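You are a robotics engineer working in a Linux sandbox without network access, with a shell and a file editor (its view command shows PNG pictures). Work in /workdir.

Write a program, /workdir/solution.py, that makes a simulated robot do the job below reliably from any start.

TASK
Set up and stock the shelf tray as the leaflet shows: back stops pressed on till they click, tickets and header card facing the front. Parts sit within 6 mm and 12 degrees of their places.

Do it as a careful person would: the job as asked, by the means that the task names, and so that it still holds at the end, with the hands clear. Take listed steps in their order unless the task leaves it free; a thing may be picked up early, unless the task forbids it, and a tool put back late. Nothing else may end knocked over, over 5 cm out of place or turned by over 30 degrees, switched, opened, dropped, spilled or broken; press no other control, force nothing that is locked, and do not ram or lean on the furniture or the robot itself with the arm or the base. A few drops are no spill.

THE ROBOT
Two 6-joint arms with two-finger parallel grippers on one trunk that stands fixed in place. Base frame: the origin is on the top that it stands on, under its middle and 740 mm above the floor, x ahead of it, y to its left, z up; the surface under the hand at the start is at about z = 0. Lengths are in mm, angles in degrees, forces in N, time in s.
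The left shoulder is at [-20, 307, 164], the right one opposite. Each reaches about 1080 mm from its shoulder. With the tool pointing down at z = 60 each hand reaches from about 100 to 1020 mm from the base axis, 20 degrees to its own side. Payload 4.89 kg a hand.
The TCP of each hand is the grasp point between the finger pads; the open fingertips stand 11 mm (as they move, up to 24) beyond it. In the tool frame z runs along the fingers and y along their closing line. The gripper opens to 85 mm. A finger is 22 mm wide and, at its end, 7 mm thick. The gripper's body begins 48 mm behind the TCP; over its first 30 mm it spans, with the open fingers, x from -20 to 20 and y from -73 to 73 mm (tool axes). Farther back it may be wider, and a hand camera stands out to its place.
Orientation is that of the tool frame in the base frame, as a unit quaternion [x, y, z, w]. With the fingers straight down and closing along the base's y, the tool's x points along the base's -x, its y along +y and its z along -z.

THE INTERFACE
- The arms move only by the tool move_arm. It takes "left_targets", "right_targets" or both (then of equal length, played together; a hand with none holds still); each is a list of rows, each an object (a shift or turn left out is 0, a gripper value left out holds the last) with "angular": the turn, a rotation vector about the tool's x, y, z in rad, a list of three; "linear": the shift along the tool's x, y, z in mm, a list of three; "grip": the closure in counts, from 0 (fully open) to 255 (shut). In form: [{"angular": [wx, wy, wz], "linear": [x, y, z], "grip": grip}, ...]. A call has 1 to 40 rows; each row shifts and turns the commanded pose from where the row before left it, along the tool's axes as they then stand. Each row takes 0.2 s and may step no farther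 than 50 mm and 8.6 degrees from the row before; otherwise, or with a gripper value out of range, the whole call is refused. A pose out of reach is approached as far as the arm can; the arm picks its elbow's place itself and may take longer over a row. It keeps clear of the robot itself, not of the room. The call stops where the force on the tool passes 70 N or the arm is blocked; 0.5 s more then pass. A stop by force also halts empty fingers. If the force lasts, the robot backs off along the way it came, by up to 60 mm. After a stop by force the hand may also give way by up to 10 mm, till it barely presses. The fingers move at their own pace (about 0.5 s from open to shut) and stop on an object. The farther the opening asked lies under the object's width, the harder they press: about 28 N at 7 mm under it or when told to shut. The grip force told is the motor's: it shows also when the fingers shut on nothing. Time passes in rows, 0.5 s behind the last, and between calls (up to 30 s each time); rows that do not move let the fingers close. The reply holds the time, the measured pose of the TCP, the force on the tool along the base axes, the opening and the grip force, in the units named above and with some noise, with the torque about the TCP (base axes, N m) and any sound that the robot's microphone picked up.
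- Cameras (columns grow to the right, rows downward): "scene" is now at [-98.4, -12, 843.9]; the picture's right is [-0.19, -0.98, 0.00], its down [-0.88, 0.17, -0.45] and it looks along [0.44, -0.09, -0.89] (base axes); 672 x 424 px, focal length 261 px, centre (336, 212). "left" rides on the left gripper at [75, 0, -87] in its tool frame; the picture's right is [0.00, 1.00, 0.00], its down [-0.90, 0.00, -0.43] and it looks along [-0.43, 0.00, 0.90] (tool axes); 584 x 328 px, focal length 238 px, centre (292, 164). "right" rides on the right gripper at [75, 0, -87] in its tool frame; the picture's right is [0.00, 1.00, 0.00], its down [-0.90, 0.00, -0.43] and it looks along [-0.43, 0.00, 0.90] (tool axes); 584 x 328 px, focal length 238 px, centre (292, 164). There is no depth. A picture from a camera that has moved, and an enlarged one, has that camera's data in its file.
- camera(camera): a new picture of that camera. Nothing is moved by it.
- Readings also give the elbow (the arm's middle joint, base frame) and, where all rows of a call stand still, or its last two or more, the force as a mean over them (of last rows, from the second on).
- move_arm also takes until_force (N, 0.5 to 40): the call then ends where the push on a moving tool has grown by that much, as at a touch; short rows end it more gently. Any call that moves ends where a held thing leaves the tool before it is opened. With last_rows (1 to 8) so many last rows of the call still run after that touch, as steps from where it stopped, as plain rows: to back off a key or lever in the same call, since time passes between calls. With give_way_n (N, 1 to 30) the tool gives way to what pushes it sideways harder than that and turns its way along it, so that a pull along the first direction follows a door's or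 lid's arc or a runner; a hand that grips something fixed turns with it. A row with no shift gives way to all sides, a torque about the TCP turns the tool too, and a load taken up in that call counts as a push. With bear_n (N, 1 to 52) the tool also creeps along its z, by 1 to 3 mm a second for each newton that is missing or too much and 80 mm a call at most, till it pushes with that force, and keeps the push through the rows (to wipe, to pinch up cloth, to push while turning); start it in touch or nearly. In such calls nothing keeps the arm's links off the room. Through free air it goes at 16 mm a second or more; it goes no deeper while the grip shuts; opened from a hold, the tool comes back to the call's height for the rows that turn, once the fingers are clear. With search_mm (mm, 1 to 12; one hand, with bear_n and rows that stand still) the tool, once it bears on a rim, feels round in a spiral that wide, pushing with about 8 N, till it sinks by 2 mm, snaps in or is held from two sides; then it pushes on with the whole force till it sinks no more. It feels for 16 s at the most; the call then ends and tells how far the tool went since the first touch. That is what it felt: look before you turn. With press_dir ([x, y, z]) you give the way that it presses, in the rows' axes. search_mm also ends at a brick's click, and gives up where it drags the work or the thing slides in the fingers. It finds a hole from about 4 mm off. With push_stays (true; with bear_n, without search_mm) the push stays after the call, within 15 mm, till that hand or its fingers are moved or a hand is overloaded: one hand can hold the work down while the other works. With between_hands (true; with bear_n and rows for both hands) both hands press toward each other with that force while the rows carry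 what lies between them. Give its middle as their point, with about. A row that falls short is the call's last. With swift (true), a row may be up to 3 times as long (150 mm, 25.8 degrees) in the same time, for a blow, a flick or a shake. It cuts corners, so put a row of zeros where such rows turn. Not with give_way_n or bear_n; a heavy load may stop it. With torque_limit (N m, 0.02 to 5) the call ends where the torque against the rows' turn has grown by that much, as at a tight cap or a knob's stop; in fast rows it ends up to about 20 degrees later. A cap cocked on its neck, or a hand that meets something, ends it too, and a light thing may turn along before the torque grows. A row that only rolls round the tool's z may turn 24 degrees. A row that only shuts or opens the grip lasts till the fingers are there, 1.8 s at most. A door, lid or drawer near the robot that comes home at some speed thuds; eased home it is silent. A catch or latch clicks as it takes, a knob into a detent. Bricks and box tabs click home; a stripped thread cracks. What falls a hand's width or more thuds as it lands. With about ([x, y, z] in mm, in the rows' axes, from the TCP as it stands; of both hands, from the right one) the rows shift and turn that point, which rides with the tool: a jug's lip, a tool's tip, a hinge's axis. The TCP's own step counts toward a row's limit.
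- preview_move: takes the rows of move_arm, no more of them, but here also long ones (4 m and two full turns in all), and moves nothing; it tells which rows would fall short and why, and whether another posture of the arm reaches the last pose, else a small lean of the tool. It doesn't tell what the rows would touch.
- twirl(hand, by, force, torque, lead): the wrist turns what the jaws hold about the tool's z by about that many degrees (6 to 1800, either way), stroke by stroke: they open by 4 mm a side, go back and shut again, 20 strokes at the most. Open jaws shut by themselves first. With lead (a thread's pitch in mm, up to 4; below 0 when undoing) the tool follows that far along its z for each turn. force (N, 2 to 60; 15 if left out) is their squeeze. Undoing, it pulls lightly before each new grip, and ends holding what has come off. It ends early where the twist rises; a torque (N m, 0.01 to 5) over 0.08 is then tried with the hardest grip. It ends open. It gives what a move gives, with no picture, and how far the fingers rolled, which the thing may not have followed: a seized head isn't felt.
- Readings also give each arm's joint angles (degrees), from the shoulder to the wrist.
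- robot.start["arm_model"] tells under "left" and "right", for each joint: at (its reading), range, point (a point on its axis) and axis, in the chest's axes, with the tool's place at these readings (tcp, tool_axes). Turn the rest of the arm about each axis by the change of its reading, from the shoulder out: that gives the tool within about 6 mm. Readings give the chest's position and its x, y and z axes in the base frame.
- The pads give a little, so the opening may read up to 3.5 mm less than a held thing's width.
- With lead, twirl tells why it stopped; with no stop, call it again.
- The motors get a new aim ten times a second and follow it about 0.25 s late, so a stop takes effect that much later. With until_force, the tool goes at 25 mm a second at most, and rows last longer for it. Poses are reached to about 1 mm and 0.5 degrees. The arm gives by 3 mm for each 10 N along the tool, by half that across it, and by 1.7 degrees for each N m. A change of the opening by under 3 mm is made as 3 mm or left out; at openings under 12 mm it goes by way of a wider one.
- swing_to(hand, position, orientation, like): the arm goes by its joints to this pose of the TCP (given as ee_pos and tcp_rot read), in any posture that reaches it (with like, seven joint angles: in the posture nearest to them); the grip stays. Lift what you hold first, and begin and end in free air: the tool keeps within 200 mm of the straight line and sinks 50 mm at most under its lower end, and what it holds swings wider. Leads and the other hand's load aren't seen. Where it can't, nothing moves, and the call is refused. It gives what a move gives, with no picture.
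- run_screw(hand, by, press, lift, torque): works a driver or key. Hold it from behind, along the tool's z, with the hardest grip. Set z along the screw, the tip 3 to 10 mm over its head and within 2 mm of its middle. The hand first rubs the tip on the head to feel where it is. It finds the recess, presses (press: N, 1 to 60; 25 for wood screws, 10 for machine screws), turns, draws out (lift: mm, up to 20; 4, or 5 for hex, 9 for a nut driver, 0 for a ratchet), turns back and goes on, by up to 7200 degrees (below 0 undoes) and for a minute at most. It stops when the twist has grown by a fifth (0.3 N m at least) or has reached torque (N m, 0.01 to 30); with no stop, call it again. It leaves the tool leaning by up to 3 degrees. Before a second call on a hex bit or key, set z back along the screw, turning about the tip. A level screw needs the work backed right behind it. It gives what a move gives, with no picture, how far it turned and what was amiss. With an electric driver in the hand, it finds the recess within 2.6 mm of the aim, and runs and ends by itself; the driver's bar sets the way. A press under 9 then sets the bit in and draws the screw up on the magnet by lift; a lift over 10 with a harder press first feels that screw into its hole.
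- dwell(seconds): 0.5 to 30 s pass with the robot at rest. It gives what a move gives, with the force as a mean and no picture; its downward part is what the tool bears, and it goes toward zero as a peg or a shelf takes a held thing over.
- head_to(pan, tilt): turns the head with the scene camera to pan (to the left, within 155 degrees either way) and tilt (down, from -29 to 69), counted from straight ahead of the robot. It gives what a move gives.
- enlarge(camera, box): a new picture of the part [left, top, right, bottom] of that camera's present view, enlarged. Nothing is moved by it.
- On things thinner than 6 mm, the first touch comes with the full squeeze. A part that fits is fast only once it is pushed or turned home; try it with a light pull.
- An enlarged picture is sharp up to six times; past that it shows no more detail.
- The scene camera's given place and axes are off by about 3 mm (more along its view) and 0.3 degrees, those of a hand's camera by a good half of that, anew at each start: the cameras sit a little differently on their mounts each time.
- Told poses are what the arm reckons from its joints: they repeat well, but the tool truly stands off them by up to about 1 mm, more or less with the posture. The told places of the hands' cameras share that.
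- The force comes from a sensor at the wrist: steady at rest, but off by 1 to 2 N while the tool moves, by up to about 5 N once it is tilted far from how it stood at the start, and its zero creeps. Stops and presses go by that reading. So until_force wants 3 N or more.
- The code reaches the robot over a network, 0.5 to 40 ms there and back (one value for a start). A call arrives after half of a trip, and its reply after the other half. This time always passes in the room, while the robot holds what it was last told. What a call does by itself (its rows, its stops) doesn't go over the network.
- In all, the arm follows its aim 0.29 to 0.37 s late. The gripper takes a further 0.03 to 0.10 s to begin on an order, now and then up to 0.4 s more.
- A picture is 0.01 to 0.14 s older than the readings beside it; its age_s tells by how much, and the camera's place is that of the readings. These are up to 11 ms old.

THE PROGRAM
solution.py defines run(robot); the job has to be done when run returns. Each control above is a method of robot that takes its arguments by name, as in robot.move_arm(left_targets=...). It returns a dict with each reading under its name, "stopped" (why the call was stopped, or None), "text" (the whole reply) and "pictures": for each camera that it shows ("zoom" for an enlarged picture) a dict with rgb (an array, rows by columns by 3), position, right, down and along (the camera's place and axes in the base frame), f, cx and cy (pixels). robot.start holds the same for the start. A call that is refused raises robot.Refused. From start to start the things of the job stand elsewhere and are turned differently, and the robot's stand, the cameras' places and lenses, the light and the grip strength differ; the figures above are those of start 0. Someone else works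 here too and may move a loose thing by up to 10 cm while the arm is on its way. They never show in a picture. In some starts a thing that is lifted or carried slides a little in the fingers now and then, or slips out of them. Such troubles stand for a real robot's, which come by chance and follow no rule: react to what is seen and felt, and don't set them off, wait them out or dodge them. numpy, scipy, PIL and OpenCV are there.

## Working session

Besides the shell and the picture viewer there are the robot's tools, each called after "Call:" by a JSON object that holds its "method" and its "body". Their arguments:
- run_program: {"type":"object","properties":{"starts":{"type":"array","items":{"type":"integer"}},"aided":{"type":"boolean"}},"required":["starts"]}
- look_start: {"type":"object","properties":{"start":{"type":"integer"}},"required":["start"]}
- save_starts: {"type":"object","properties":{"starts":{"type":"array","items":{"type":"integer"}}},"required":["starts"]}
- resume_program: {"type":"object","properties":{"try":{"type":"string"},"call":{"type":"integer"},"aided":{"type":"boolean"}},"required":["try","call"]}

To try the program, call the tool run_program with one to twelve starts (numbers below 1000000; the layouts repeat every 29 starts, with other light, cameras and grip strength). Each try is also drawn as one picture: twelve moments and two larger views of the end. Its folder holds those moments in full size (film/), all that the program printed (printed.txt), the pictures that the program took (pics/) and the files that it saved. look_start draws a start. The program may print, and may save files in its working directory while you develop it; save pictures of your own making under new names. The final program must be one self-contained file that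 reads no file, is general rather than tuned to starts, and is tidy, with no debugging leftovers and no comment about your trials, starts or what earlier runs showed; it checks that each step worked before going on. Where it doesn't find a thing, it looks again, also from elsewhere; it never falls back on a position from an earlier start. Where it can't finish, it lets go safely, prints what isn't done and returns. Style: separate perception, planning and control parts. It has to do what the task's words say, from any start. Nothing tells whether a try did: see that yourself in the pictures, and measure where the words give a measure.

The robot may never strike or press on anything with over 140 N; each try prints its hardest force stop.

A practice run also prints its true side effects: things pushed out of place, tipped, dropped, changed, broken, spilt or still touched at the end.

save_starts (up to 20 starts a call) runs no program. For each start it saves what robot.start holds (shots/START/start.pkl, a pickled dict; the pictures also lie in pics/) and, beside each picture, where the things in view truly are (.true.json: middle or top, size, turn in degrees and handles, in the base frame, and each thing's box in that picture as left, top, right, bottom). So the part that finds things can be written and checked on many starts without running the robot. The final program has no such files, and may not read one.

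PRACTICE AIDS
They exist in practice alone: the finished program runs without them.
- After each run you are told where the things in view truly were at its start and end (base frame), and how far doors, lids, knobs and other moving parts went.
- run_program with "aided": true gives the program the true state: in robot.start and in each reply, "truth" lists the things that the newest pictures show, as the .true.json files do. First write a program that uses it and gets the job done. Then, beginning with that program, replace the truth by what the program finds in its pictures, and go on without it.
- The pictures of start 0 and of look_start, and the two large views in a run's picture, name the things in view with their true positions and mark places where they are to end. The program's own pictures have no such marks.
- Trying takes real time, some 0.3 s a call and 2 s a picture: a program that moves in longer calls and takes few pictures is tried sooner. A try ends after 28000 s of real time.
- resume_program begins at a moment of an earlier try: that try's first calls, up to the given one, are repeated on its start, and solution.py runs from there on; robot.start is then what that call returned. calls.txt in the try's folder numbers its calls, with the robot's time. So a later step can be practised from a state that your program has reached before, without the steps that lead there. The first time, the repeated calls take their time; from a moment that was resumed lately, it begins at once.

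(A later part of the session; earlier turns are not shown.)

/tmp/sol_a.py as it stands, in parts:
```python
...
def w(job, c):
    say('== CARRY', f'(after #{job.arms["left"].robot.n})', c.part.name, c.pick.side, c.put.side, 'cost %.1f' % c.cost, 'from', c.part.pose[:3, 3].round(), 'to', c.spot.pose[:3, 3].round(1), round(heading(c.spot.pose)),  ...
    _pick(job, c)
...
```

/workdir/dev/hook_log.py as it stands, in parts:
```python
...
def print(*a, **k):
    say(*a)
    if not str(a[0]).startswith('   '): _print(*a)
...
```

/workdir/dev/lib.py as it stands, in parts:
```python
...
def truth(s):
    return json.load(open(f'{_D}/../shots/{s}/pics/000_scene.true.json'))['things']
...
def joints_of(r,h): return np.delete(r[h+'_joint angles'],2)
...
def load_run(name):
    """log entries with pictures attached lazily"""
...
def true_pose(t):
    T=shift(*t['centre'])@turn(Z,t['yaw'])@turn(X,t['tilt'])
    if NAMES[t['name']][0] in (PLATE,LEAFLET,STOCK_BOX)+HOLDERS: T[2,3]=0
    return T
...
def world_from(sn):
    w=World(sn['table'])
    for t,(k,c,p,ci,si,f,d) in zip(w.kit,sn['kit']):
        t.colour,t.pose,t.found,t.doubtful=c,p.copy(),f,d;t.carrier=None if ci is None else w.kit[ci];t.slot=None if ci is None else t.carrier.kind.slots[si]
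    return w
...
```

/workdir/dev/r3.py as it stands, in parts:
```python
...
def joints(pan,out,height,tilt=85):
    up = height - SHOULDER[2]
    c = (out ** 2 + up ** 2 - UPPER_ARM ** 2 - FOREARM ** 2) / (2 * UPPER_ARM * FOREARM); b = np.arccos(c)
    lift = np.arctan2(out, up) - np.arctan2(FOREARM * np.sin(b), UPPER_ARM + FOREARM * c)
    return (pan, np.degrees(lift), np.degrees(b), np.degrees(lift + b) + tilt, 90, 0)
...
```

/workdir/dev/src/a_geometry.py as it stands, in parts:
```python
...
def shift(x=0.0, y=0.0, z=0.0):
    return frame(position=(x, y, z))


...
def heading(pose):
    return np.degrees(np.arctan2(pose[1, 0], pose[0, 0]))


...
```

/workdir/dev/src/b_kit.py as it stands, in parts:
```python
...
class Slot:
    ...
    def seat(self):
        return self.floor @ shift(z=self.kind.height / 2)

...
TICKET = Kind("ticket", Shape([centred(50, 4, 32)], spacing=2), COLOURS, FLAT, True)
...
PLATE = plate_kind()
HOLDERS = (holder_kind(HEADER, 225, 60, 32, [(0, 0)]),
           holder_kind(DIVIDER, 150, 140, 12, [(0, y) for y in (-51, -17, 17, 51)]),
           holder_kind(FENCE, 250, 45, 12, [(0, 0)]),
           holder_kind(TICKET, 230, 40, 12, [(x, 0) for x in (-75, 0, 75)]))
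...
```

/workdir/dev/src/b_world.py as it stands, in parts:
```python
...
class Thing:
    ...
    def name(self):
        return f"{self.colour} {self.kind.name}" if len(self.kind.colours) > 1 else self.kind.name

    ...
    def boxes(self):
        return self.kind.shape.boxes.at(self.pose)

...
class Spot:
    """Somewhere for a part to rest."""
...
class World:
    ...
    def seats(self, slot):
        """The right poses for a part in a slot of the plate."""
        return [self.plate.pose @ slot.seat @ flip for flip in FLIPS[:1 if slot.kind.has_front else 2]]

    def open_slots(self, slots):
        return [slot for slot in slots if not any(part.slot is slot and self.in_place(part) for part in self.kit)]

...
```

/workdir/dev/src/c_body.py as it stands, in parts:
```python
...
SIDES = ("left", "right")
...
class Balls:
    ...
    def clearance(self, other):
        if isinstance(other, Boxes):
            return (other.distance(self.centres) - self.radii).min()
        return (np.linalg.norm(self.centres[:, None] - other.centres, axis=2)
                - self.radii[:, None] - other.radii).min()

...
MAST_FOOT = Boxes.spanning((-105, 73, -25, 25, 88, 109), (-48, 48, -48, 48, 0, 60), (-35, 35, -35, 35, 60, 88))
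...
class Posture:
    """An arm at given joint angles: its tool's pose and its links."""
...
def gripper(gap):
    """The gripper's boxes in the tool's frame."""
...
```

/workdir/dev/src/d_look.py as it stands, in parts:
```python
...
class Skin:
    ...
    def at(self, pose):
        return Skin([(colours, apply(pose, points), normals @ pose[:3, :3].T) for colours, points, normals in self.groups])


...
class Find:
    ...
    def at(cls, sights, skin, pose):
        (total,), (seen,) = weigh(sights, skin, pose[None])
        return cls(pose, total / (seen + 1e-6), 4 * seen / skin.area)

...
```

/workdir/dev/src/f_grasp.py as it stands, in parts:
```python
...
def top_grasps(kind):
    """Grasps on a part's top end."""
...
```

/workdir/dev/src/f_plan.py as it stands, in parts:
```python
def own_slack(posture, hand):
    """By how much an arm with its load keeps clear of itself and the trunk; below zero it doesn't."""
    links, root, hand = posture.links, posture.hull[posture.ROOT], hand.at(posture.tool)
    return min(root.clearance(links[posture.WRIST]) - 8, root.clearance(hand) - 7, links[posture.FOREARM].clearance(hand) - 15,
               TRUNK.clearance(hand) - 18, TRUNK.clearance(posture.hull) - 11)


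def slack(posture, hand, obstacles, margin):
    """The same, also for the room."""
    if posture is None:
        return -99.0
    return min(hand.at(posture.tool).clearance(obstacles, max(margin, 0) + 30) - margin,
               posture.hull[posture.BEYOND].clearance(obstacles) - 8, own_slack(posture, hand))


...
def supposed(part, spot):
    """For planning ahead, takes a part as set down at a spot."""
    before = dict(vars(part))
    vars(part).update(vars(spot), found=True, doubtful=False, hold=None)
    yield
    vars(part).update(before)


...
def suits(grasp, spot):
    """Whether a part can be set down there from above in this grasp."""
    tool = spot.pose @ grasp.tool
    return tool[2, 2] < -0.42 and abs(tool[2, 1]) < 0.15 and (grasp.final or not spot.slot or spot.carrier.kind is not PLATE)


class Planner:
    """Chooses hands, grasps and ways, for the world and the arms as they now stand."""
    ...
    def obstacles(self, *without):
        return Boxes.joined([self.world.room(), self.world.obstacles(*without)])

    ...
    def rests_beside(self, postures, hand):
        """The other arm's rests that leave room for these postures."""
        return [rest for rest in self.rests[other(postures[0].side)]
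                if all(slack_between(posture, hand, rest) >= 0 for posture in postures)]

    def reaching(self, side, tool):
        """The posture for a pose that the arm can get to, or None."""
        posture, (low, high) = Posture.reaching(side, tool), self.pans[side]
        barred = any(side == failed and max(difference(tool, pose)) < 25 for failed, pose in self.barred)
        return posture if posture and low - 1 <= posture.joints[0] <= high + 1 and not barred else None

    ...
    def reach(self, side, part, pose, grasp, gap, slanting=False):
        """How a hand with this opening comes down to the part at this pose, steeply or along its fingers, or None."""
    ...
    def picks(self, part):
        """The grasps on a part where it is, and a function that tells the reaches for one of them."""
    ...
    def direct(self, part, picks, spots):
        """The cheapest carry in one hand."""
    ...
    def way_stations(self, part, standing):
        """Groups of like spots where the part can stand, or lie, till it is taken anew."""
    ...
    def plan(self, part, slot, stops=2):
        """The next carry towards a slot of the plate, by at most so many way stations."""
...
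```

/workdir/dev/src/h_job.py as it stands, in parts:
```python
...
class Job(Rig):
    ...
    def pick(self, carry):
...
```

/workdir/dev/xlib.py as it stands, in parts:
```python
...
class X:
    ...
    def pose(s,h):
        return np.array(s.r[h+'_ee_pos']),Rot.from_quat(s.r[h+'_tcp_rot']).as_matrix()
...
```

View /tmp/a.png

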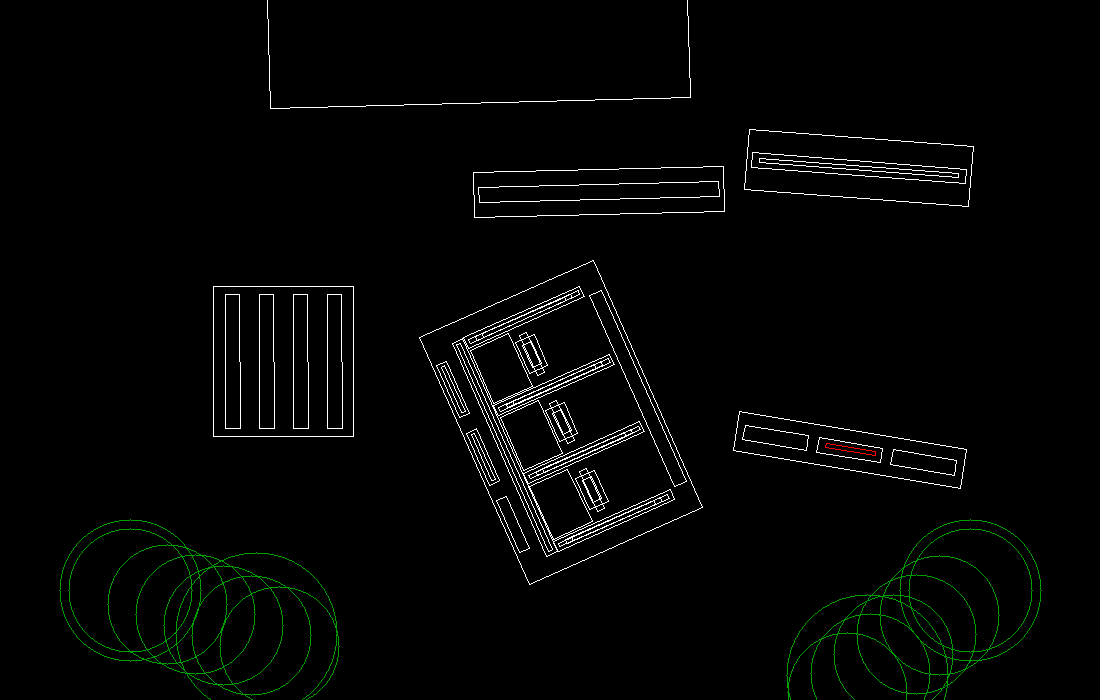

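```bash
cd /workdir/dev; sed -n 45,135p src/f_grasp.py | grep -n "def top_grasps" -A32; cat > /tmp/t4.py <<'EOF'
import sys; sys.path.insert(0,'/workdir/dev')
from lib import *
R=load_run('033_start114'); w=world_from(R['end']); st=R['log'][-1]['state']
P=Planner(w,{h:Posture(h,joints_of(st,h)) for h in SIDES})
part=[t for t in w.loose_parts if t.kind is TICKET][0]
slot=w.open_slots(PLATE.slots)[0]; seat=w.seats(slot)[0]; print(seat[:3,3].round())
O=P.obstacles(part)
for g in top_grasps(TICKET):
    if not (g.final and suits(g,Spot(seat,w.plate,slot))): continue
    for h in SIDES:
        tool=seat@g.tool; ps=[Posture.reaching(h,shift(z=u)@tool) for u in (0,104)]
        if None in ps: print(h,g.tool[:3,2].round(2),'unreach'); continue
        p=ps[0]; H=gripper(g.release).at(tool)
        print(h[0],g.tool[:3,2].round(2),round(g.tool[1,0]),round(g.width),'room %.0f'%H.clearance(O),'mastfoot %.0f'%H.clearance(MAST_FOOT),'links %.0f'%(p.hull[p.BEYOND].clearance(O)-8),'own',[round(own_slack(q,gripper(g.release))) for q in ps],'rests',len(P.rests_beside(ps,gripper(g.release))),'pan',p.joints[0].round())
EOF
python3 /tmp/t4.py
```

```text
24:def top_grasps(kind):
25-    """Grasps on a part's top end."""
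26-    grasps = []
27-    for closing, depth, offsets, leans, cost, final in GRASP_STYLES[kind]:
28-        width = 8.0 if kind is STOP and closing is Y else kind.shape.size @ closing
29-        for offset, lean in itertools.product(both_signs(offsets), both_signs(leans)):
30-            approach = apply(turn(closing, lean), -Z)
31-            height = kind.height / 2 - depth + 8 + 5.5 * abs(np.sin(np.radians(lean)))
32-            spot = offset * np.cross(closing, Z) + height * Z + 8 * approach
33-            grasps += pinches(spot, closing, approach, width,
34-                              cost + abs(lean) / 8 + (abs(offset) - offsets[0]) / 5, final=final)
35-    return grasps
36-
37-
38-def pinch_on(boxes, tips, closing):
39-    """Pads with their tips at this pose: the area that they would hold, its width, and where its middle lies."""
40-    points = np.abs(boxes.local(apply(tips, PAD))) * (1 - closing)
41-    met = (points <= boxes.halves[:, None]).all(2)
42-    if not met.any():
43-        return 0, 0, 0
44-    ends = boxes[met.any(1)].corners() @ closing
45-    outermost = (ends.min(1) < ends.min() + 1, ends.max(1) > ends.max() - 1)
46-    return min(met[met.any(1)][rows].any(0).sum() for rows in outermost), np.ptp(ends), (ends.min() + ends.max()) / 2
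47-
48-
49-def low_grasps(part):
50-    """Grasps on a part that lies anyhow: the pads' leading edge goes down beside it."""
51-    shape, up = part.kind.shape, part.pose[2, :3]
52-    for closing in (axis for axis in (X, Y, Z) if abs(up @ axis) < 0.87 and shape.size @ axis < 75):
53-        down = -unit(up - (up @ closing) * closing)
54-        level = np.cross(closing, down)
55-        for offset, lean in itertools.product(both_signs((0, 0.25, 0.5)), both_signs((0, 25, 45, 60))):
56-            ray = offset * (shape.corners @ level).max() * level + np.arange(-130, 130, 0.25)[:, None] * down
[125.  37.  28.]
left [ 0.   -0.87 -0.5 ] unreach
r [ 0.   -0.87 -0.5 ] 1 50 room -30 mastfoot 6 links 21 own [18, 31] rests 5 pan 32.0
left [ 0.   -0.87 -0.5 ] unreach
r [ 0.   -0.87 -0.5 ] 1 50 room -30 mastfoot 6 links 21 own [18, 31] rests 5 pan 32.0
l [ 0.   -0.87 -0.5 ] -1 50 room -30 mastfoot 6 links 21 own [58, 70] rests 6 pan 62.0
r [ 0.   -0.87 -0.5 ] -1 50 room -30 mastfoot 6 links 21 own [18, 31] rests 5 pan 32.0
l [ 0.   -0.87 -0.5 ] -1 50 room -30 mastfoot 6 links 21 own [58, 70] rests 6 pan 62.0
r [ 0.   -0.87 -0.5 ] -1 50 room -30 mastfoot 6 links 21 own [18, 31] rests 5 pan 32.0
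left [ 0.   -0.82 -0.57] unreach
r [ 0.   -0.82 -0.57] 1 50 room -32 mastfoot 3 links 28 own [23, 45] rests 5 pan 35.0
left [ 0.   -0.82 -0.57] unreach
r [ 0.   -0.82 -0.57] 1 50 room -32 mastfoot 3 links 28 own [23, 45] rests 5 pan 35.0
l [ 0.   -0.82 -0.57] -1 50 room -32 mastfoot 3 links 28 own [55, 69] rests 6 pan 62.0
r [ 0.   -0.82 -0.57] -1 50 room -32 mastfoot 3 links 28 own [23, 45] rests 5 pan 35.0
l [ 0.   -0.82 -0.57] -1 50 room -32 mastfoot 3 links 28 own [55, 69] rests 6 pan 62.0
r [ 0.   -0.82 -0.57] -1 50 room -32 mastfoot 3 links 28 own [23, 45] rests 5 pan 35.0
left [ 0.   -0.77 -0.64] unreach
r [ 0.   -0.77 -0.64] 1 50 room -33 mastfoot 1 links 30 own [32, 60] rests 5 pan 37.0
left [ 0.   -0.77 -0.64] unreach
r [ 0.   -0.77 -0.64] 1 50 room -33 mastfoot 1 links 30 own [32, 60] rests 5 pan 37.0
l [ 0.   -0.77 -0.64] -1 50 room -33 mastfoot 1 links 30 own [53, 68] rests 7 pan 62.0
r [ 0.   -0.77 -0.64] -1 50 room -33 mastfoot 1 links 30 own [32, 60] rests 5 pan 37.0
l [ 0.   -0.77 -0.64] -1 50 room -33 mastfoot 1 links 30 own [53, 68] rests 7 pan 62.0
r [ 0.   -0.77 -0.64] -1 50 room -33 mastfoot 1 links 30 own [32, 60] rests 5 pan 37.0
left [ 0.   -0.64 -0.77] unreach
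r [ 0.   -0.64 -0.77] 1 50 room -26 mastfoot -3 links 33 own [48, 67] rests 5 pan 43.0
left [ 0.   -0.64 -0.77] unreach
r [ 0.   -0.64 -0.77] 1 50 room -26 mastfoot -3 links 33 own [48, 67] rests 5 pan 43.0
l [ 0.   -0.64 -0.77] -1 50 room -26 mastfoot -3 links 33 own [48, 67] rests 7 pan 62.0
r [ 0.   -0.64 -0.77] -1 50 room -26 mastfoot -3 links 33 own [48, 67] rests 5 pan 43.0
l [ 0.   -0.64 -0.77] -1 50 room -26 mastfoot -3 links 33 own [48, 67] rests 7 pan 62.0
r [ 0.   -0.64 -0.77] -1 50 room -26 mastfoot -3 links 33 own [48, 67] rests 5 pan 43.0
left [ 0.   -0.5  -0.87] unreach
r [ 0.   -0.5  -0.87] 1 50 room -21 mastfoot -7 links 41 own [43, 64] rests 5 pan 49.0
left [ 0.   -0.5  -0.87] unreach
r [ 0.   -0.5  -0.87] 1 50 room -21 mastfoot -7 links 41 own [43, 64] rests 5 pan 49.0
l [ 0.   -0.5  -0.87] -1 50 room -21 mastfoot -7 links 41 own [43, 64] rests 7 pan 62.0
r [ 0.   -0.5  -0.87] -1 50 room -21 mastfoot -7 links 41 own [43, 64] rests 5 pan 49.0
l [ 0.   -0.5  -0.87] -1 50 room -21 mastfoot -7 links 41 own [43, 64] rests 7 pan 62.0
r [ 0.   -0.5  -0.87] -1 50 room -21 mastfoot -7 links 41 own [43, 64] rests 5 pan 49.0
left [ 0.   -0.34 -0.94] unreach
r [ 0.   -0.34 -0.94] 1 50 room -11 mastfoot -11 links 52 own [40, 60] rests 5 pan 55.0
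left [ 0.   -0.34 -0.94] unreach
r [ 0.   -0.34 -0.94] 1 50 room -11 mastfoot -11 links 52 own [40, 60] rests 5 pan 55.0
l [ 0.   -0.34 -0.94] -1 50 room -11 mastfoot -11 links 52 own [40, 60] rests 7 pan 61.0
r [ 0.   -0.34 -0.94] -1 50 room -11 mastfoot -11 links 52 own [40, 60] rests 5 pan 55.0
l [ 0.   -0.34 -0.94] -1 50 room -11 mastfoot -11 links 52 own [40, 60] rests 7 pan 61.0
r [ 0.   -0.34 -0.94] -1 50 room -11 mastfoot -11 links 52 own [40, 60] rests 5 pan 55.0
left [ 0.   -0.17 -0.98] unreach
r [ 0.   -0.17 -0.98] 1 50 room -15 mastfoot -15 links 59 own [37, 57] rests 5 pan 60.0
left [ 0.   -0.17 -0.98] unreach
r [ 0.   -0.17 -0.98] 1 50 room -15 mastfoot -15 links 59 own [37, 57] rests 5 pan 60.0
l [ 0.   -0.17 -0.98] -1 50 room -15 mastfoot -15 links 59 own [37, 57] rests 7 pan 61.0
r [ 0.   -0.17 -0.98] -1 50 room -15 mastfoot -15 links 59 own [37, 57] rests 5 pan 60.0
l [ 0.   -0.17 -0.98] -1 50 room -15 mastfoot -15 links 59 own [37, 57] rests 7 pan 61.0
r [ 0.   -0.17 -0.98] -1 50 room -15 mastfoot -15 links 59 own [37, 57] rests 5 pan 60.0
left [ 0.   -0.09 -1.  ] unreach
r [ 0.   -0.09 -1.  ] 1 50 room -17 mastfoot -17 links 62 own [36, 56] rests 5 pan 63.0
left [ 0.   -0.09 -1.  ] unreach
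r [ 0.   -0.09 -1.  ] 1 50 room -17 mastfoot -17 links 62 own [36, 56] rests 5 pan 63.0
l [ 0.   -0.09 -1.  ] -1 50 room -17 mastfoot -17 links 62 own [36, 56] rests 7 pan 61.0
r [ 0.   -0.09 -1.  ] -1 50 room -17 mastfoot -17 links 62 own [36, 56] rests 5 pan 63.0
l [ 0.   -0.09 -1.  ] -1 50 room -17 mastfoot -17 links 62 own [36, 56] rests 7 pan 61.0
r [ 0.   -0.09 -1.  ] -1 50 room -17 mastfoot -17 links 62 own [36, 56] rests 5 pan 63.0
left [ 0.  0. -1.] unreach
r [ 0.  0. -1.] 1 50 room -17 mastfoot -17 links 65 own [36, 55] rests 5 pan 65.0
left [ 0.  0. -1.] unreach
r [ 0.  0. -1.] 1 50 room -17 mastfoot -17 links 65 own [36, 55] rests 5 pan 65.0
l [ 0.  0. -1.] -1 50 room -17 mastfoot -17 links 65 own [36, 55] rests 7 pan 60.0
r [ 0.  0. -1.] -1 50 room -17 mastfoot -17 links 65 own [36, 55] rests 5 pan 65.0
l [ 0.  0. -1.] -1 50 room -17 mastfoot -17 links 65 own [36, 55] rests 7 pan 60.0
r [ 0.  0. -1.] -1 50 room -17 mastfoot -17 links 65 own [36, 55] rests 5 pan 65.0
left [ 0.    0.09 -1.  ] unreach
r [ 0.    0.09 -1.  ] 1 50 room -17 mastfoot -17 links 64 own [36, 54] rests 5 pan 67.0
left [ 0.    0.09 -1.  ] unreach
r [ 0.    0.09 -1.  ] 1 50 room -17 mastfoot -17 links 64 own [36, 54] rests 5 pan 67.0
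l [ 0.    0.09 -1.  ] -1 50 room -17 mastfoot -17 links 64 own [36, 54] rests 7 pan 60.0
r [ 0.    0.09 -1.  ] -1 50 room -17 mastfoot -17 links 64 own [36, 54] rests 5 pan 67.0
l [ 0.    0.09 -1.  ] -1 50 room -17 mastfoot -17 links 64 own [36, 54] rests 7 pan 60.0
r [ 0.    0.09 -1.  ] -1 50 room -17 mastfoot -17 links 64 own [36, 54] rests 5 pan 67.0
left [ 0.    0.17 -0.98] unreach
r [ 0.    0.17 -0.98] 1 50 room -17 mastfoot -17 links 65 own [29, 51] rests 5 pan 69.0
left [ 0.    0.17 -0.98] unreach
r [ 0.    0.17 -0.98] 1 50 room -17 mastfoot -17 links 65 own [29, 51] rests 5 pan 69.0
l [ 0.    0.17 -0.98] -1 50 room -17 mastfoot -17 links 65 own [36, 53] rests 7 pan 59.0
r [ 0.    0.17 -0.98] -1 50 room -17 mastfoot -17 links 65 own [29, 51] rests 5 pan 69.0
l [ 0.    0.17 -0.98] -1 50 room -17 mastfoot -17 links 65 own [36, 53] rests 7 pan 59.0
r [ 0.    0.17 -0.98] -1 50 room -17 mastfoot -17 links 65 own [29, 51] rests 5 pan 69.0
left [ 0.    0.34 -0.94] unreach
r [ 0.    0.34 -0.94] 1 50 room -15 mastfoot -15 links 68 own [19, 41] rests 4 pan 72.0
left [ 0.    0.34 -0.94] unreach
r [ 0.    0.34 -0.94] 1 50 room -15 mastfoot -15 links 68 own [19, 41] rests 4 pan 72.0
l [ 0.    0.34 -0.94] -1 50 room -15 mastfoot -15 links 68 own [36, 52] rests 7 pan 58.0
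r [ 0.    0.34 -0.94] -1 50 room -15 mastfoot -15 links 68 own [19, 41] rests 4 pan 72.0
l [ 0.    0.34 -0.94] -1 50 room -15 mastfoot -15 links 68 own [36, 52] rests 7 pan 58.0
r [ 0.    0.34 -0.94] -1 50 room -15 mastfoot -15 links 68 own [19, 41] rests 4 pan 72.0
left [ 0.    0.5  -0.87] unreach
r [ 0.    0.5  -0.87] 1 50 room -6 mastfoot -6 links 73 own [21, 41] rests 4 pan 75.0
left [ 0.    0.5  -0.87] unreach
r [ 0.    0.5  -0.87] 1 50 room -6 mastfoot -6 links 73 own [21, 41] rests 4 pan 75.0
l [ 0.    0.5  -0.87] -1 50 room -6 mastfoot -6 links 73 own [-1, 48] rests 7 pan 57.0
r [ 0.    0.5  -0.87] -1 50 room -6 mastfoot -6 links 73 own [21, 41] rests 4 pan 75.0
l [ 0.    0.5  -0.87] -1 50 room -6 mastfoot -6 links 73 own [-1, 48] rests 7 pan 57.0
r [ 0.    0.5  -0.87] -1 50 room -6 mastfoot -6 links 73 own [21, 41] rests 4 pan 75.0
left [ 0.    0.64 -0.77] unreach
r [ 0.    0.64 -0.77] 1 50 room 2 mastfoot 2 links 81 own [36, 52] rests 2 pan 77.0
left [ 0.    0.64 -0.77] unreach
r [ 0.    0.64 -0.77] 1 50 room 2 mastfoot 2 links 81 own [36, 52] rests 2 pan 77.0
left [ 0.    0.64 -0.77] unreach
r [ 0.    0.64 -0.77] -1 50 room 2 mastfoot 2 links 81 own [36, 52] rests 2 pan 77.0
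left [ 0.    0.64 -0.77] unreach
r [ 0.    0.64 -0.77] -1 50 room 2 mastfoot 2 links 81 own [36, 52] rests 2 pan 77.0
left [ 0.    0.77 -0.64] unreach
r [ 0.    0.77 -0.64] 1 50 room 5 mastfoot 5 links 91 own [36, 52] rests 2 pan 79.0
left [ 0.    0.77 -0.64] unreach
r [ 0.    0.77 -0.64] 1 50 room 5 mastfoot 5 links 91 own [36, 52] rests 2 pan 79.0
left [ 0.    0.77 -0.64] unreach
r [ 0.    0.77 -0.64] -1 50 room 5 mastfoot 5 links 91 own [36, 52] rests 2 pan 79.0
left [ 0.    0.77 -0.64] unreach
r [ 0.    0.77 -0.64] -1 50 room 5 mastfoot 5 links 91 own [36, 52] rests 2 pan 79.0
left [ 0.    0.82 -0.57] unreach
r [ 0.    0.82 -0.57] 1 50 room 5 mastfoot 5 links 91 own [37, 51] rests 2 pan 80.0
left [ 0.    0.82 -0.57] unreach
r [ 0.    0.82 -0.57] 1 50 room 5 mastfoot 5 links 91 own [37, 51] rests 2 pan 80.0
left [ 0.    0.82 -0.57] unreach
r [ 0.    0.82 -0.57] -1 50 room 5 mastfoot 5 links 91 own [37, 51] rests 2 pan 80.0
left [ 0.    0.82 -0.57] unreach
r [ 0.    0.82 -0.57] -1 50 room 5 mastfoot 5 links 91 own [37, 51] rests 2 pan 80.0
left [ 0.    0.87 -0.5 ] unreach
r [ 0.    0.87 -0.5 ] 1 50 room 5 mastfoot 5 links 78 own [30, 50] rests 2 pan 80.0
left [ 0.    0.87 -0.5 ] unreach
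r [ 0.    0.87 -0.5 ] 1 50 room 5 mastfoot 5 links 78 own [30, 50] rests 2 pan 80.0
left [ 0.    0.87 -0.5 ] unreach
r [ 0.    0.87 -0.5 ] -1 50 room 3 mastfoot 5 links 78 own [30, 51] rests 2 pan 80.0
left [ 0.    0.87 -0.5 ] unreach
r [ 0.    0.87 -0.5 ] -1 50 room 3 mastfoot 5 links 78 own [30, 51] rests 2 pan 80.0
```

```bash
cd /workdir/dev; sed -n 20,45p src/f_grasp.py | cut -c1-200 | grep -v '^$' ; grep -n "GRASP_STYLES = " -A14 src/f_grasp.py; cat > /tmp/t4.py <<'EOF'
import sys; sys.path.insert(0,'/workdir/dev')
from lib import *
R=load_run('033_start114'); w=world_from(R['end']); st=R['log'][-1]['state']
P=Planner(w,{h:Posture(h,joints_of(st,h)) for h in SIDES})
part=[t for t in w.loose_parts if t.kind is TICKET][0]
slot=w.open_slots(PLATE.slots)[0]; seat=w.seats(slot)[0]; O=P.obstacles(part)
for g in top_grasps(TICKET):
    if g.final and g.tool[1,2]>0.6 and g.opening>g.width+10:
        tool=seat@g.tool
        print(g.tool[:3,2].round(2),round(g.tool[1,0]),g.release,bool(P.reach('right',part,seat,g,g.release)),[round(slack(Posture.reaching('right',shift(z=u)@tool),gripper(g.release),O,1),1) for u in (0,20,45,70,104)])
EOF
python3 /tmp/t4.py
```

```text
    cost: float
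    final: bool = False     # fit for putting the part into the tray
    low: bool = False       # the fingertips go down to what the part lies on
    @property
    def squeeze(self):
        """The opening to ask for: thin parts are held by their faces with all force, others gently."""
        return 0.0 if self.width < 10 else self.width - 3.5
    @property
    def release(self):
        return max(self.width + 6, 14)
def way_out(tool):
    """The steepest way up that runs along the pads."""
    return unit(Z - tool[2, 1] * tool[:3, 1])
def along(way, distance):
    return shift(*(way * distance))
def both_signs(values):
    return sorted({sign * value for value in values for sign in (-1, 1)})
55:GRASP_STYLES = {
56-    STOP: [(Y, 28, (0,), (0, 15), 0, True), (Y, 28, (0,), (30, 45, 60), 2, False),
57-           (X, 28, (0,), (0, 20, 40, 60), 3, False)],
58-    DIVIDER: [(Y, 24, (14, 24, 34), (0, 15, 30, 45, 60), 0, True)],
59-    FENCE: [(Y, 18, (0,), (0, 15, 30), 0, True), (Y, 18, (LANE,), (0, 15), 5, True)],
60-    CARTON: [(Y, 13.5, (0,), (0,), 0, True), (Y, 24, (0, 14), (0, 20, 40), 1, False),
61-             (X, 24, (0, 8), (0, 20, 40), 2, False)],
62-    TICKET: [(X, 16, (0,), (0, 5, 10, 20, 30, 40, 50, 55, 60), 0, True), (Y, 15, (0,), (0, 20, 40, 60), 4, False)],
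63-    HEADER: [(Y, 28, (0,), (0, 15, 30, 45), 0, True)],
64-}
65-
66-
67-@functools.lru_cache(maxsize=None)
68-def top_grasps(kind):
69-    """Grasps on a part's top end."""
[ 0.    0.64 -0.77] 1 56.0 False [np.float64(1.2), np.float64(-5.5), np.float64(1.6), np.float64(10.1), np.float64(23.8)]
[ 0.    0.64 -0.77] -1 56.0 False [np.float64(1.2), np.float64(-5.5), np.float64(1.6), np.float64(10.1), np.float64(23.8)]
[ 0.    0.77 -0.64] 1 56.0 False [np.float64(4.1), np.float64(-0.4), np.float64(1.6), np.float64(10.1), np.float64(26.3)]
[ 0.    0.77 -0.64] -1 56.0 False [np.float64(4.1), np.float64(-0.4), np.float64(1.6), np.float64(10.1), np.float64(26.3)]
[ 0.    0.82 -0.57] 1 56.0 True [np.float64(4.1), np.float64(2.0), np.float64(1.6), np.float64(10.1), np.float64(27.6)]
[ 0.    0.82 -0.57] -1 56.0 True [np.float64(4.1), np.float64(2.0), np.float64(1.6), np.float64(10.1), np.float64(27.6)]
[ 0.    0.87 -0.5 ] 1 56.0 True [np.float64(4.1), np.float64(3.8), np.float64(1.6), np.float64(10.1), np.float64(27.7)]
[ 0.    0.87 -0.5 ] -1 56.0 True [np.float64(2.2), np.float64(3.8), np.float64(1.6), np.float64(10.1), np.float64(27.7)]
```

```bash
cd /workdir/dev; cat > /tmp/t4.py <<'EOF'
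import sys; sys.path.insert(0,'/workdir/dev')
from lib import *
R=load_run('033_start114'); w=world_from(R['end']); st=R['log'][-1]['state']
P=Planner(w,{h:Posture(h,joints_of(st,h)) for h in SIDES})
part=[t for t in w.loose_parts if t.kind is TICKET][0]
slot=w.open_slots(PLATE.slots)[0]; picks=P.picks(part)
G=[g for g in top_grasps(TICKET) if g.final and g.tool[1,2]>0.8]
for spots in P.way_stations(part,True):
    f=P.direct(part,picks,spots)
    with supposed(part,spots[0]):
        O=P.obstacles(part)
        print(spots[0].carrier.name[:8],spots[0].pose[:3,3].round(),round(heading(spots[0].pose)),f and f.pick.side[0],[round(slack(Posture.reaching('right',part.pose@g.tool),gripper(g.opening),O,1)) for g in G[::2]],bool(P.plan(part,slot,0)))
print([(s.kind.name,s.rim,s.floor[2,3]) for h in HOLDERS for s in h.slots[:1]])
EOF
python3 /tmp/t4.py; grep -n "def takes" -A5 src/b_kit.py
```

```text
divider  [288. 317.  24.] -180 l [-99, -99, -99, -99] False
divider  [288. 317.  24.] 0 l [-71, -71, -79, -79] False
divider  [288. 283.  24.] -180 l [-99, -99, -99, -99] False
divider  [288. 283.  24.] 0 l [-77, -77, -77, -77] False
divider  [288. 249.  24.] -180 l [-99, -99, -99, -99] False
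divider  [288. 249.  24.] 0 l [-58, -58, -68, -68] False
divider  [289. 215.  24.] -180 l [3, 3, -99, -99] False
divider  [289. 215.  24.] 0 l [-38, -38, -47, -47] False
fence ho [458. -49.  24.] -89 l [-26, -26, -41, -41] False
fence ho [458. -49.  24.] 91 l [-74, -74, -67, -67] False
ticket h [ 187. -374.   24.] 80 l [3, -99, -11, -99] False
ticket h [ 187. -374.   24.] -100 l [-99, -99, -99, -99] False
ticket h [ 200. -300.   24.] 80 l [0, -99, -18, -99] False
ticket h [ 200. -300.   24.] -100 l [-99, -99, -99, -99] False
ticket h [ 212. -226.   24.] 80 l [-6, -99, -25, -99] False
ticket h [ 212. -226.   24.] -100 l [-99, -99, -99, -99] False
[('header card', 32, np.float64(8.0)), ('divider', 12, np.float64(8.0)), ('fence', 12, np.float64(8.0)), ('ticket', 12, np.float64(8.0))]
54:    def takes(self, kind):
55-        """Whether such a part can wait here: a ticket stands in any shallow slot."""
56-        return kind is self.kind or kind is TICKET and self.rim < TICKET.height / 2
57-
58-
59-def centred(length, depth, height):
```

```bash
cd /workdir/dev; cat feas.py | head -40; cat > /tmp/t4.py <<'EOF'
import sys; sys.path.insert(0,'/workdir/dev')
from lib import *
for s in range(29):
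    t=[t for t in truth(s) if 'plate' in t['name']][0]; T=true_pose(t); out=[]
    for slot in PLATE.slots:
        G=[g for g in top_grasps(slot.kind) if g.final]; c=min(g.cost for g in G)
        best=max(min(gripper(g.release).at(shift(z=u)@T@slot.seat@g.tool).clearance(MAST_FOOT) for u in (0,20,45,70)) for g in G if g.cost<=c)
        if best<8: out.append((slot.kind.name,round(best)))
    if out: print(s,t['centre'],t['yaw'],out)
print(PLATE.shape.size); print(np.c_[PLATE.shape.boxes.centres,PLATE.shape.boxes.halves].round(1))
EOF
python3 /tmp/t4.py; sed -n 59,120p src/b_kit.py
```

```text
from lib import *
def table_of(s):
    st=start(s);v=View(st['pictures']['scene'],Lens(),*robot_of(st));v.balance();return table_spans([v])
def world_of(s):
    th=merged([json.load(open(f'/workdir/shots/{s}/pics/000_{c}.true.json'))['things'] for c in ('scene','left','right')])
    t=table_of(s); left=round((t[1,1]-700)/50)*50+700 if t[1,1]<880 else 900
    if left<t[1,0]+1380: left=min(900,round((t[1,0]+1400)/50)*50)
    w=World(np.array([(-50,850),(left-1400,left)],float))
    for t in th:
        k,c=NAMES[t['name']];T=true_pose(t)
        if k in (PLATE,LEAFLET,STOP,CARTON): w.move(next(x for x in w.missing if x.kind is k and x.colour==c),T)
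    for H in HOLDERS:
        k=H.slots[0].kind;ts=[t for t in th if NAMES[t['name']][0] is k];h=next(x for x in w.kit if x.kind is H)
        if not ts: continue
        c=np.mean([t['centre'] for t in ts],0) if len(ts)==len(H.slots) else next((t['centre'] for t in ts if 'green' in t['name']),ts[0]['centre'])
        w.move(h,shift(*c[:2])@turn(Z,ts[0]['yaw']));left=list(k.colours)
        if len(ts)<len(H.slots):
            st=start(s);V=[View(st['pictures'][c],Lens(),*robot_of(st)) for c in ('scene','left','right')];[v.balance() for v in V];best=[]
            for q in H.slots:
                w.move(h,true_pose(ts[0])@inverse(q.seat))
                if all(min(np.linalg.norm(r.position-t['centre']) for r in w.riders(h))<8 for t in ts):
                    f=presence(V,w,h);best.append((f.share*f.looks-9*(h.boxes.clearance(w.obstacles(h,*w.riders(h)))<0),h.pose))
            w.move(h,max(best,key=lambda b:b[0])[1])
        for r in w.riders(h):
            t=min(ts,key=lambda t:np.linalg.norm(r.position-t['centre']));r.doubtful=False
            r.colour=NAMES[t['name']][1] if np.linalg.norm(r.position-t['centre'])<10 else None
        for r in w.riders(h):
            r.colour=r.colour or next((c for c in k.colours if all(x.colour!=c for x in w.riders(h))),k.colours[0])
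    return w
if __name__=='__main__':
  for s in eval(sys.argv[1]):
    w=world_of(s);st=start(s);now={h:upright(h,Posture(h,joints_of(st,h)).joints[0]) for h in SIDES};out=[];t0=time.time()
    P=Planner(w,now);head=f"{s} wall{w.table[1,1]:.0f} {[np.round(P.pans[h]).astype(int).tolist() for h in SIDES]}"
    for kind,slots in itertools.groupby(PLATE.slots,lambda q:q.kind):
        slots=list(slots);txt=''
        for n in range(12):
            empty=[q for q in slots if not w.sitting_in(q) and any(p.kind is kind and p.colour==q.colour for p in w.loose_parts)]
            if not empty: break
            P=Planner(w,now);cy=P.next_carry(empty)
            if cy is None:
10 [240.0, 16.0, 18.0] -3.0 [('divider', 4)]
27 [228.0, -12.0, 18.0] -156.0 [('ticket', -17)]
28 [212.0, 8.0, 18.0] -2.0 [('divider', -6)]
[270. 190.  36.]
[[   0.     0.     6.   135.    95.     6. ]
 [ -74.1    0.6   15.8   11.9    4.9    3.8]
 [   0.     0.6   15.8   11.9    4.9    3.8]
 [  74.1    0.6   15.8   11.9    4.9    3.8]
 [-111.2    8.5   18.    63.5    5.5    6. ]
 [ -37.     8.5   18.    63.5    5.5    6. ]
 [  37.     8.5   18.    63.5    5.5    6. ]
 [ 111.2    8.5   18.    63.5    5.5    6. ]
 [   0.   -62.    18.   116.5    5.5    6. ]
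 [ -74.1  -85.6   16.    28.5    5.5    4. ]
 [   0.   -85.6   16.    28.5    5.5    4. ]
 [  74.1  -85.6   16.    28.5    5.5    4. ]
 [   0.    84.    24.   104.5    6.5   12. ]]
def centred(length, depth, height):
    return (-length / 2, length / 2, -depth / 2, depth / 2, -height / 2, height / 2)


def footed(length, depth, height):
    return (-length / 2, length / 2, -depth / 2, depth / 2, 0, height)


FLAT = (shift(z=2) @ turn(X, 90),)
STOP = Kind("back stop", Shape([(-17, 17, -10, 10, -36, -20.2), (-21.8, 21.8, -3.8, 3.8, -20, 35.8)], spacing=2),
            ("orange",), (shift(z=36), shift(z=7.8) @ turn(X, 96)))
DIVIDER = Kind("divider", Shape(
    [(-60, 60, -2, 2, -27.5, 12.5), (-52, 52, -2, 2, 12, 20), (-45, 45, -2, 2, 12, 27.5)],
    [[(s * x, y, z) for s in (-1, 1) for y in (-2, 2) for x, z in ((60, -27.5), (60, 12.5), (45, 27.5))]]),
    ("grey",), FLAT)
FENCE = Kind("fence", Shape([centred(226, 4, 36)]), ("grey",), FLAT)
CARTON = Kind("carton", Shape([centred(58, 42, 88)]), COLOURS,
              (shift(z=44), shift(z=21) @ turn(X, 90), shift(z=29) @ turn(Y, 90)))
TICKET = Kind("ticket", Shape([centred(50, 4, 32)], spacing=2), COLOURS, FLAT, True)
HEADER = Kind("header card", Shape([centred(200, 4, 130)]), ("teal",), FLAT + (shift(z=2) @ turn(X, -90),), True)
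PARTS = (STOP, DIVIDER, FENCE, CARTON, TICKET, HEADER)


def slot_walls(slot, play, wall):
    """The block round a slot."""
    length, depth = slot.kind.shape.size[:2] + 2 * (np.array(play) + wall)
    return Boxes.spanning(footed(length, depth, slot.rim)).at(slot.floor)


def plate_kind():
    """The plate. Its slots are in the order of the leaflet's steps."""
    def row(kind, y, rim, lanes=(0,), degrees=0):
        return [Slot(kind, shift(k * LANE, y, PLATE_TOP) @ turn(Z, degrees), rim, colour)
                for k, colour in zip(lanes, itertools.cycle(kind.colours))]

    slots = (row(STOP, 0.6, 8, (-1, 0, 1)) + row(DIVIDER, 8.5, 12, (-1.5, -0.5, 0.5, 1.5), 90) + row(FENCE, -62, 12)
             + row(CARTON, -33, 0, (-1, 0, 1)) + row(TICKET, -85.6, 8, (-1, 0, 1)) + row(HEADER, 84, 24))
    boxes, lines = [Boxes.spanning(footed(270, 190, PLATE_TOP))], []
    for slot in slots:
        if slot.kind is STOP:
            boxes.append(Boxes.spanning(footed(23.8, 9.8, 7.5)).at(slot.floor))
        elif slot.kind is not CARTON:
            wall, mouth = (4, 4.1) if slot.kind is HEADER else (3, 3.7)
            boxes.append(slot_walls(slot, (0.5, 0.5), wall))
            half = slot.kind.shape.size[0] / 2 + 0.5
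            lines += [(*apply(slot.floor, [(-half, y, slot.rim), (half, y, slot.rim)]), Z, Z) for y in (-mouth, mouth)]
    return Kind("plate", Shape(Boxes.joined(boxes), lines=lines, spacing=4.0), ("grey",), slots=slots)


def holder_kind(kind, length, depth, rim, places):
    slots = [Slot(kind, shift(x, y, HOLDER_TOP), rim) for x, y in places]
    boxes = [Boxes.spanning(footed(length, depth, HOLDER_TOP))] + [slot_walls(slot, (3, 1.2), 4.2) for slot in slots]
    return Kind(f"{kind.name} holder", Shape(Boxes.joined(boxes), spacing=4.0), ("wood",), slots=slots)


PLATE = plate_kind()
HOLDERS = (holder_kind(HEADER, 225, 60, 32, [(0, 0)]),
           holder_kind(DIVIDER, 150, 140, 12, [(0, y) for y in (-51, -17, 17, 51)]),
           holder_kind(FENCE, 250, 45, 12, [(0, 0)]),
           holder_kind(TICKET, 230, 40, 12, [(x, 0) for x in (-75, 0, 75)]))
LEAFLET = Kind("leaflet", Shape(Boxes.spanning(centred(420, 5, 326)).at(shift(z=133) @ turn(X, -36))), ("grey",))
STOCK_BOX = Kind("stock box", Shape([footed(110, 65, 75)]), ("yellow",))
```

```bash
cd /workdir/runs; for k in "back stop" divider fence carton ticket header; do echo "$k carries $(cat 02[3-9]_*/trace.txt 03*/trace.txt 2>/dev/null | grep "CARRY" | grep -c ") [a-z ]*$k[a-z ]* cost") drops $(cat 02[3-9]_*/trace.txt 03*/trace.txt 2>/dev/null| grep slipped | grep -c "$k")"; done; grep -c "slipped" 02[6-9]_*/trace.txt 03*/trace.txt | grep -v ":0" | tr '\n' ' '; grep -l "header card slipped" */trace.txt; ls -d 02[6-9]_* 03* | wc -l
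```

```text
back stop carries 209 drops 3
divider carries 176 drops 4
fence carries 44 drops 2
carton carries 166 drops 5
ticket carries 146 drops 2
header carries 45 drops 0
028_start10/trace.txt:1 028_start12/trace.txt:2 028_start15/trace.txt:1 028_start8/trace.txt:2 030_start64/trace.txt:1 031_start71/trace.txt:2 032_start10/trace.txt:1 032_start15/trace.txt:1 032_start80/trace.txt:1 033_start103/trace.txt:1 033_start87/trace.txt:1 021_start1/trace.txt
41
```

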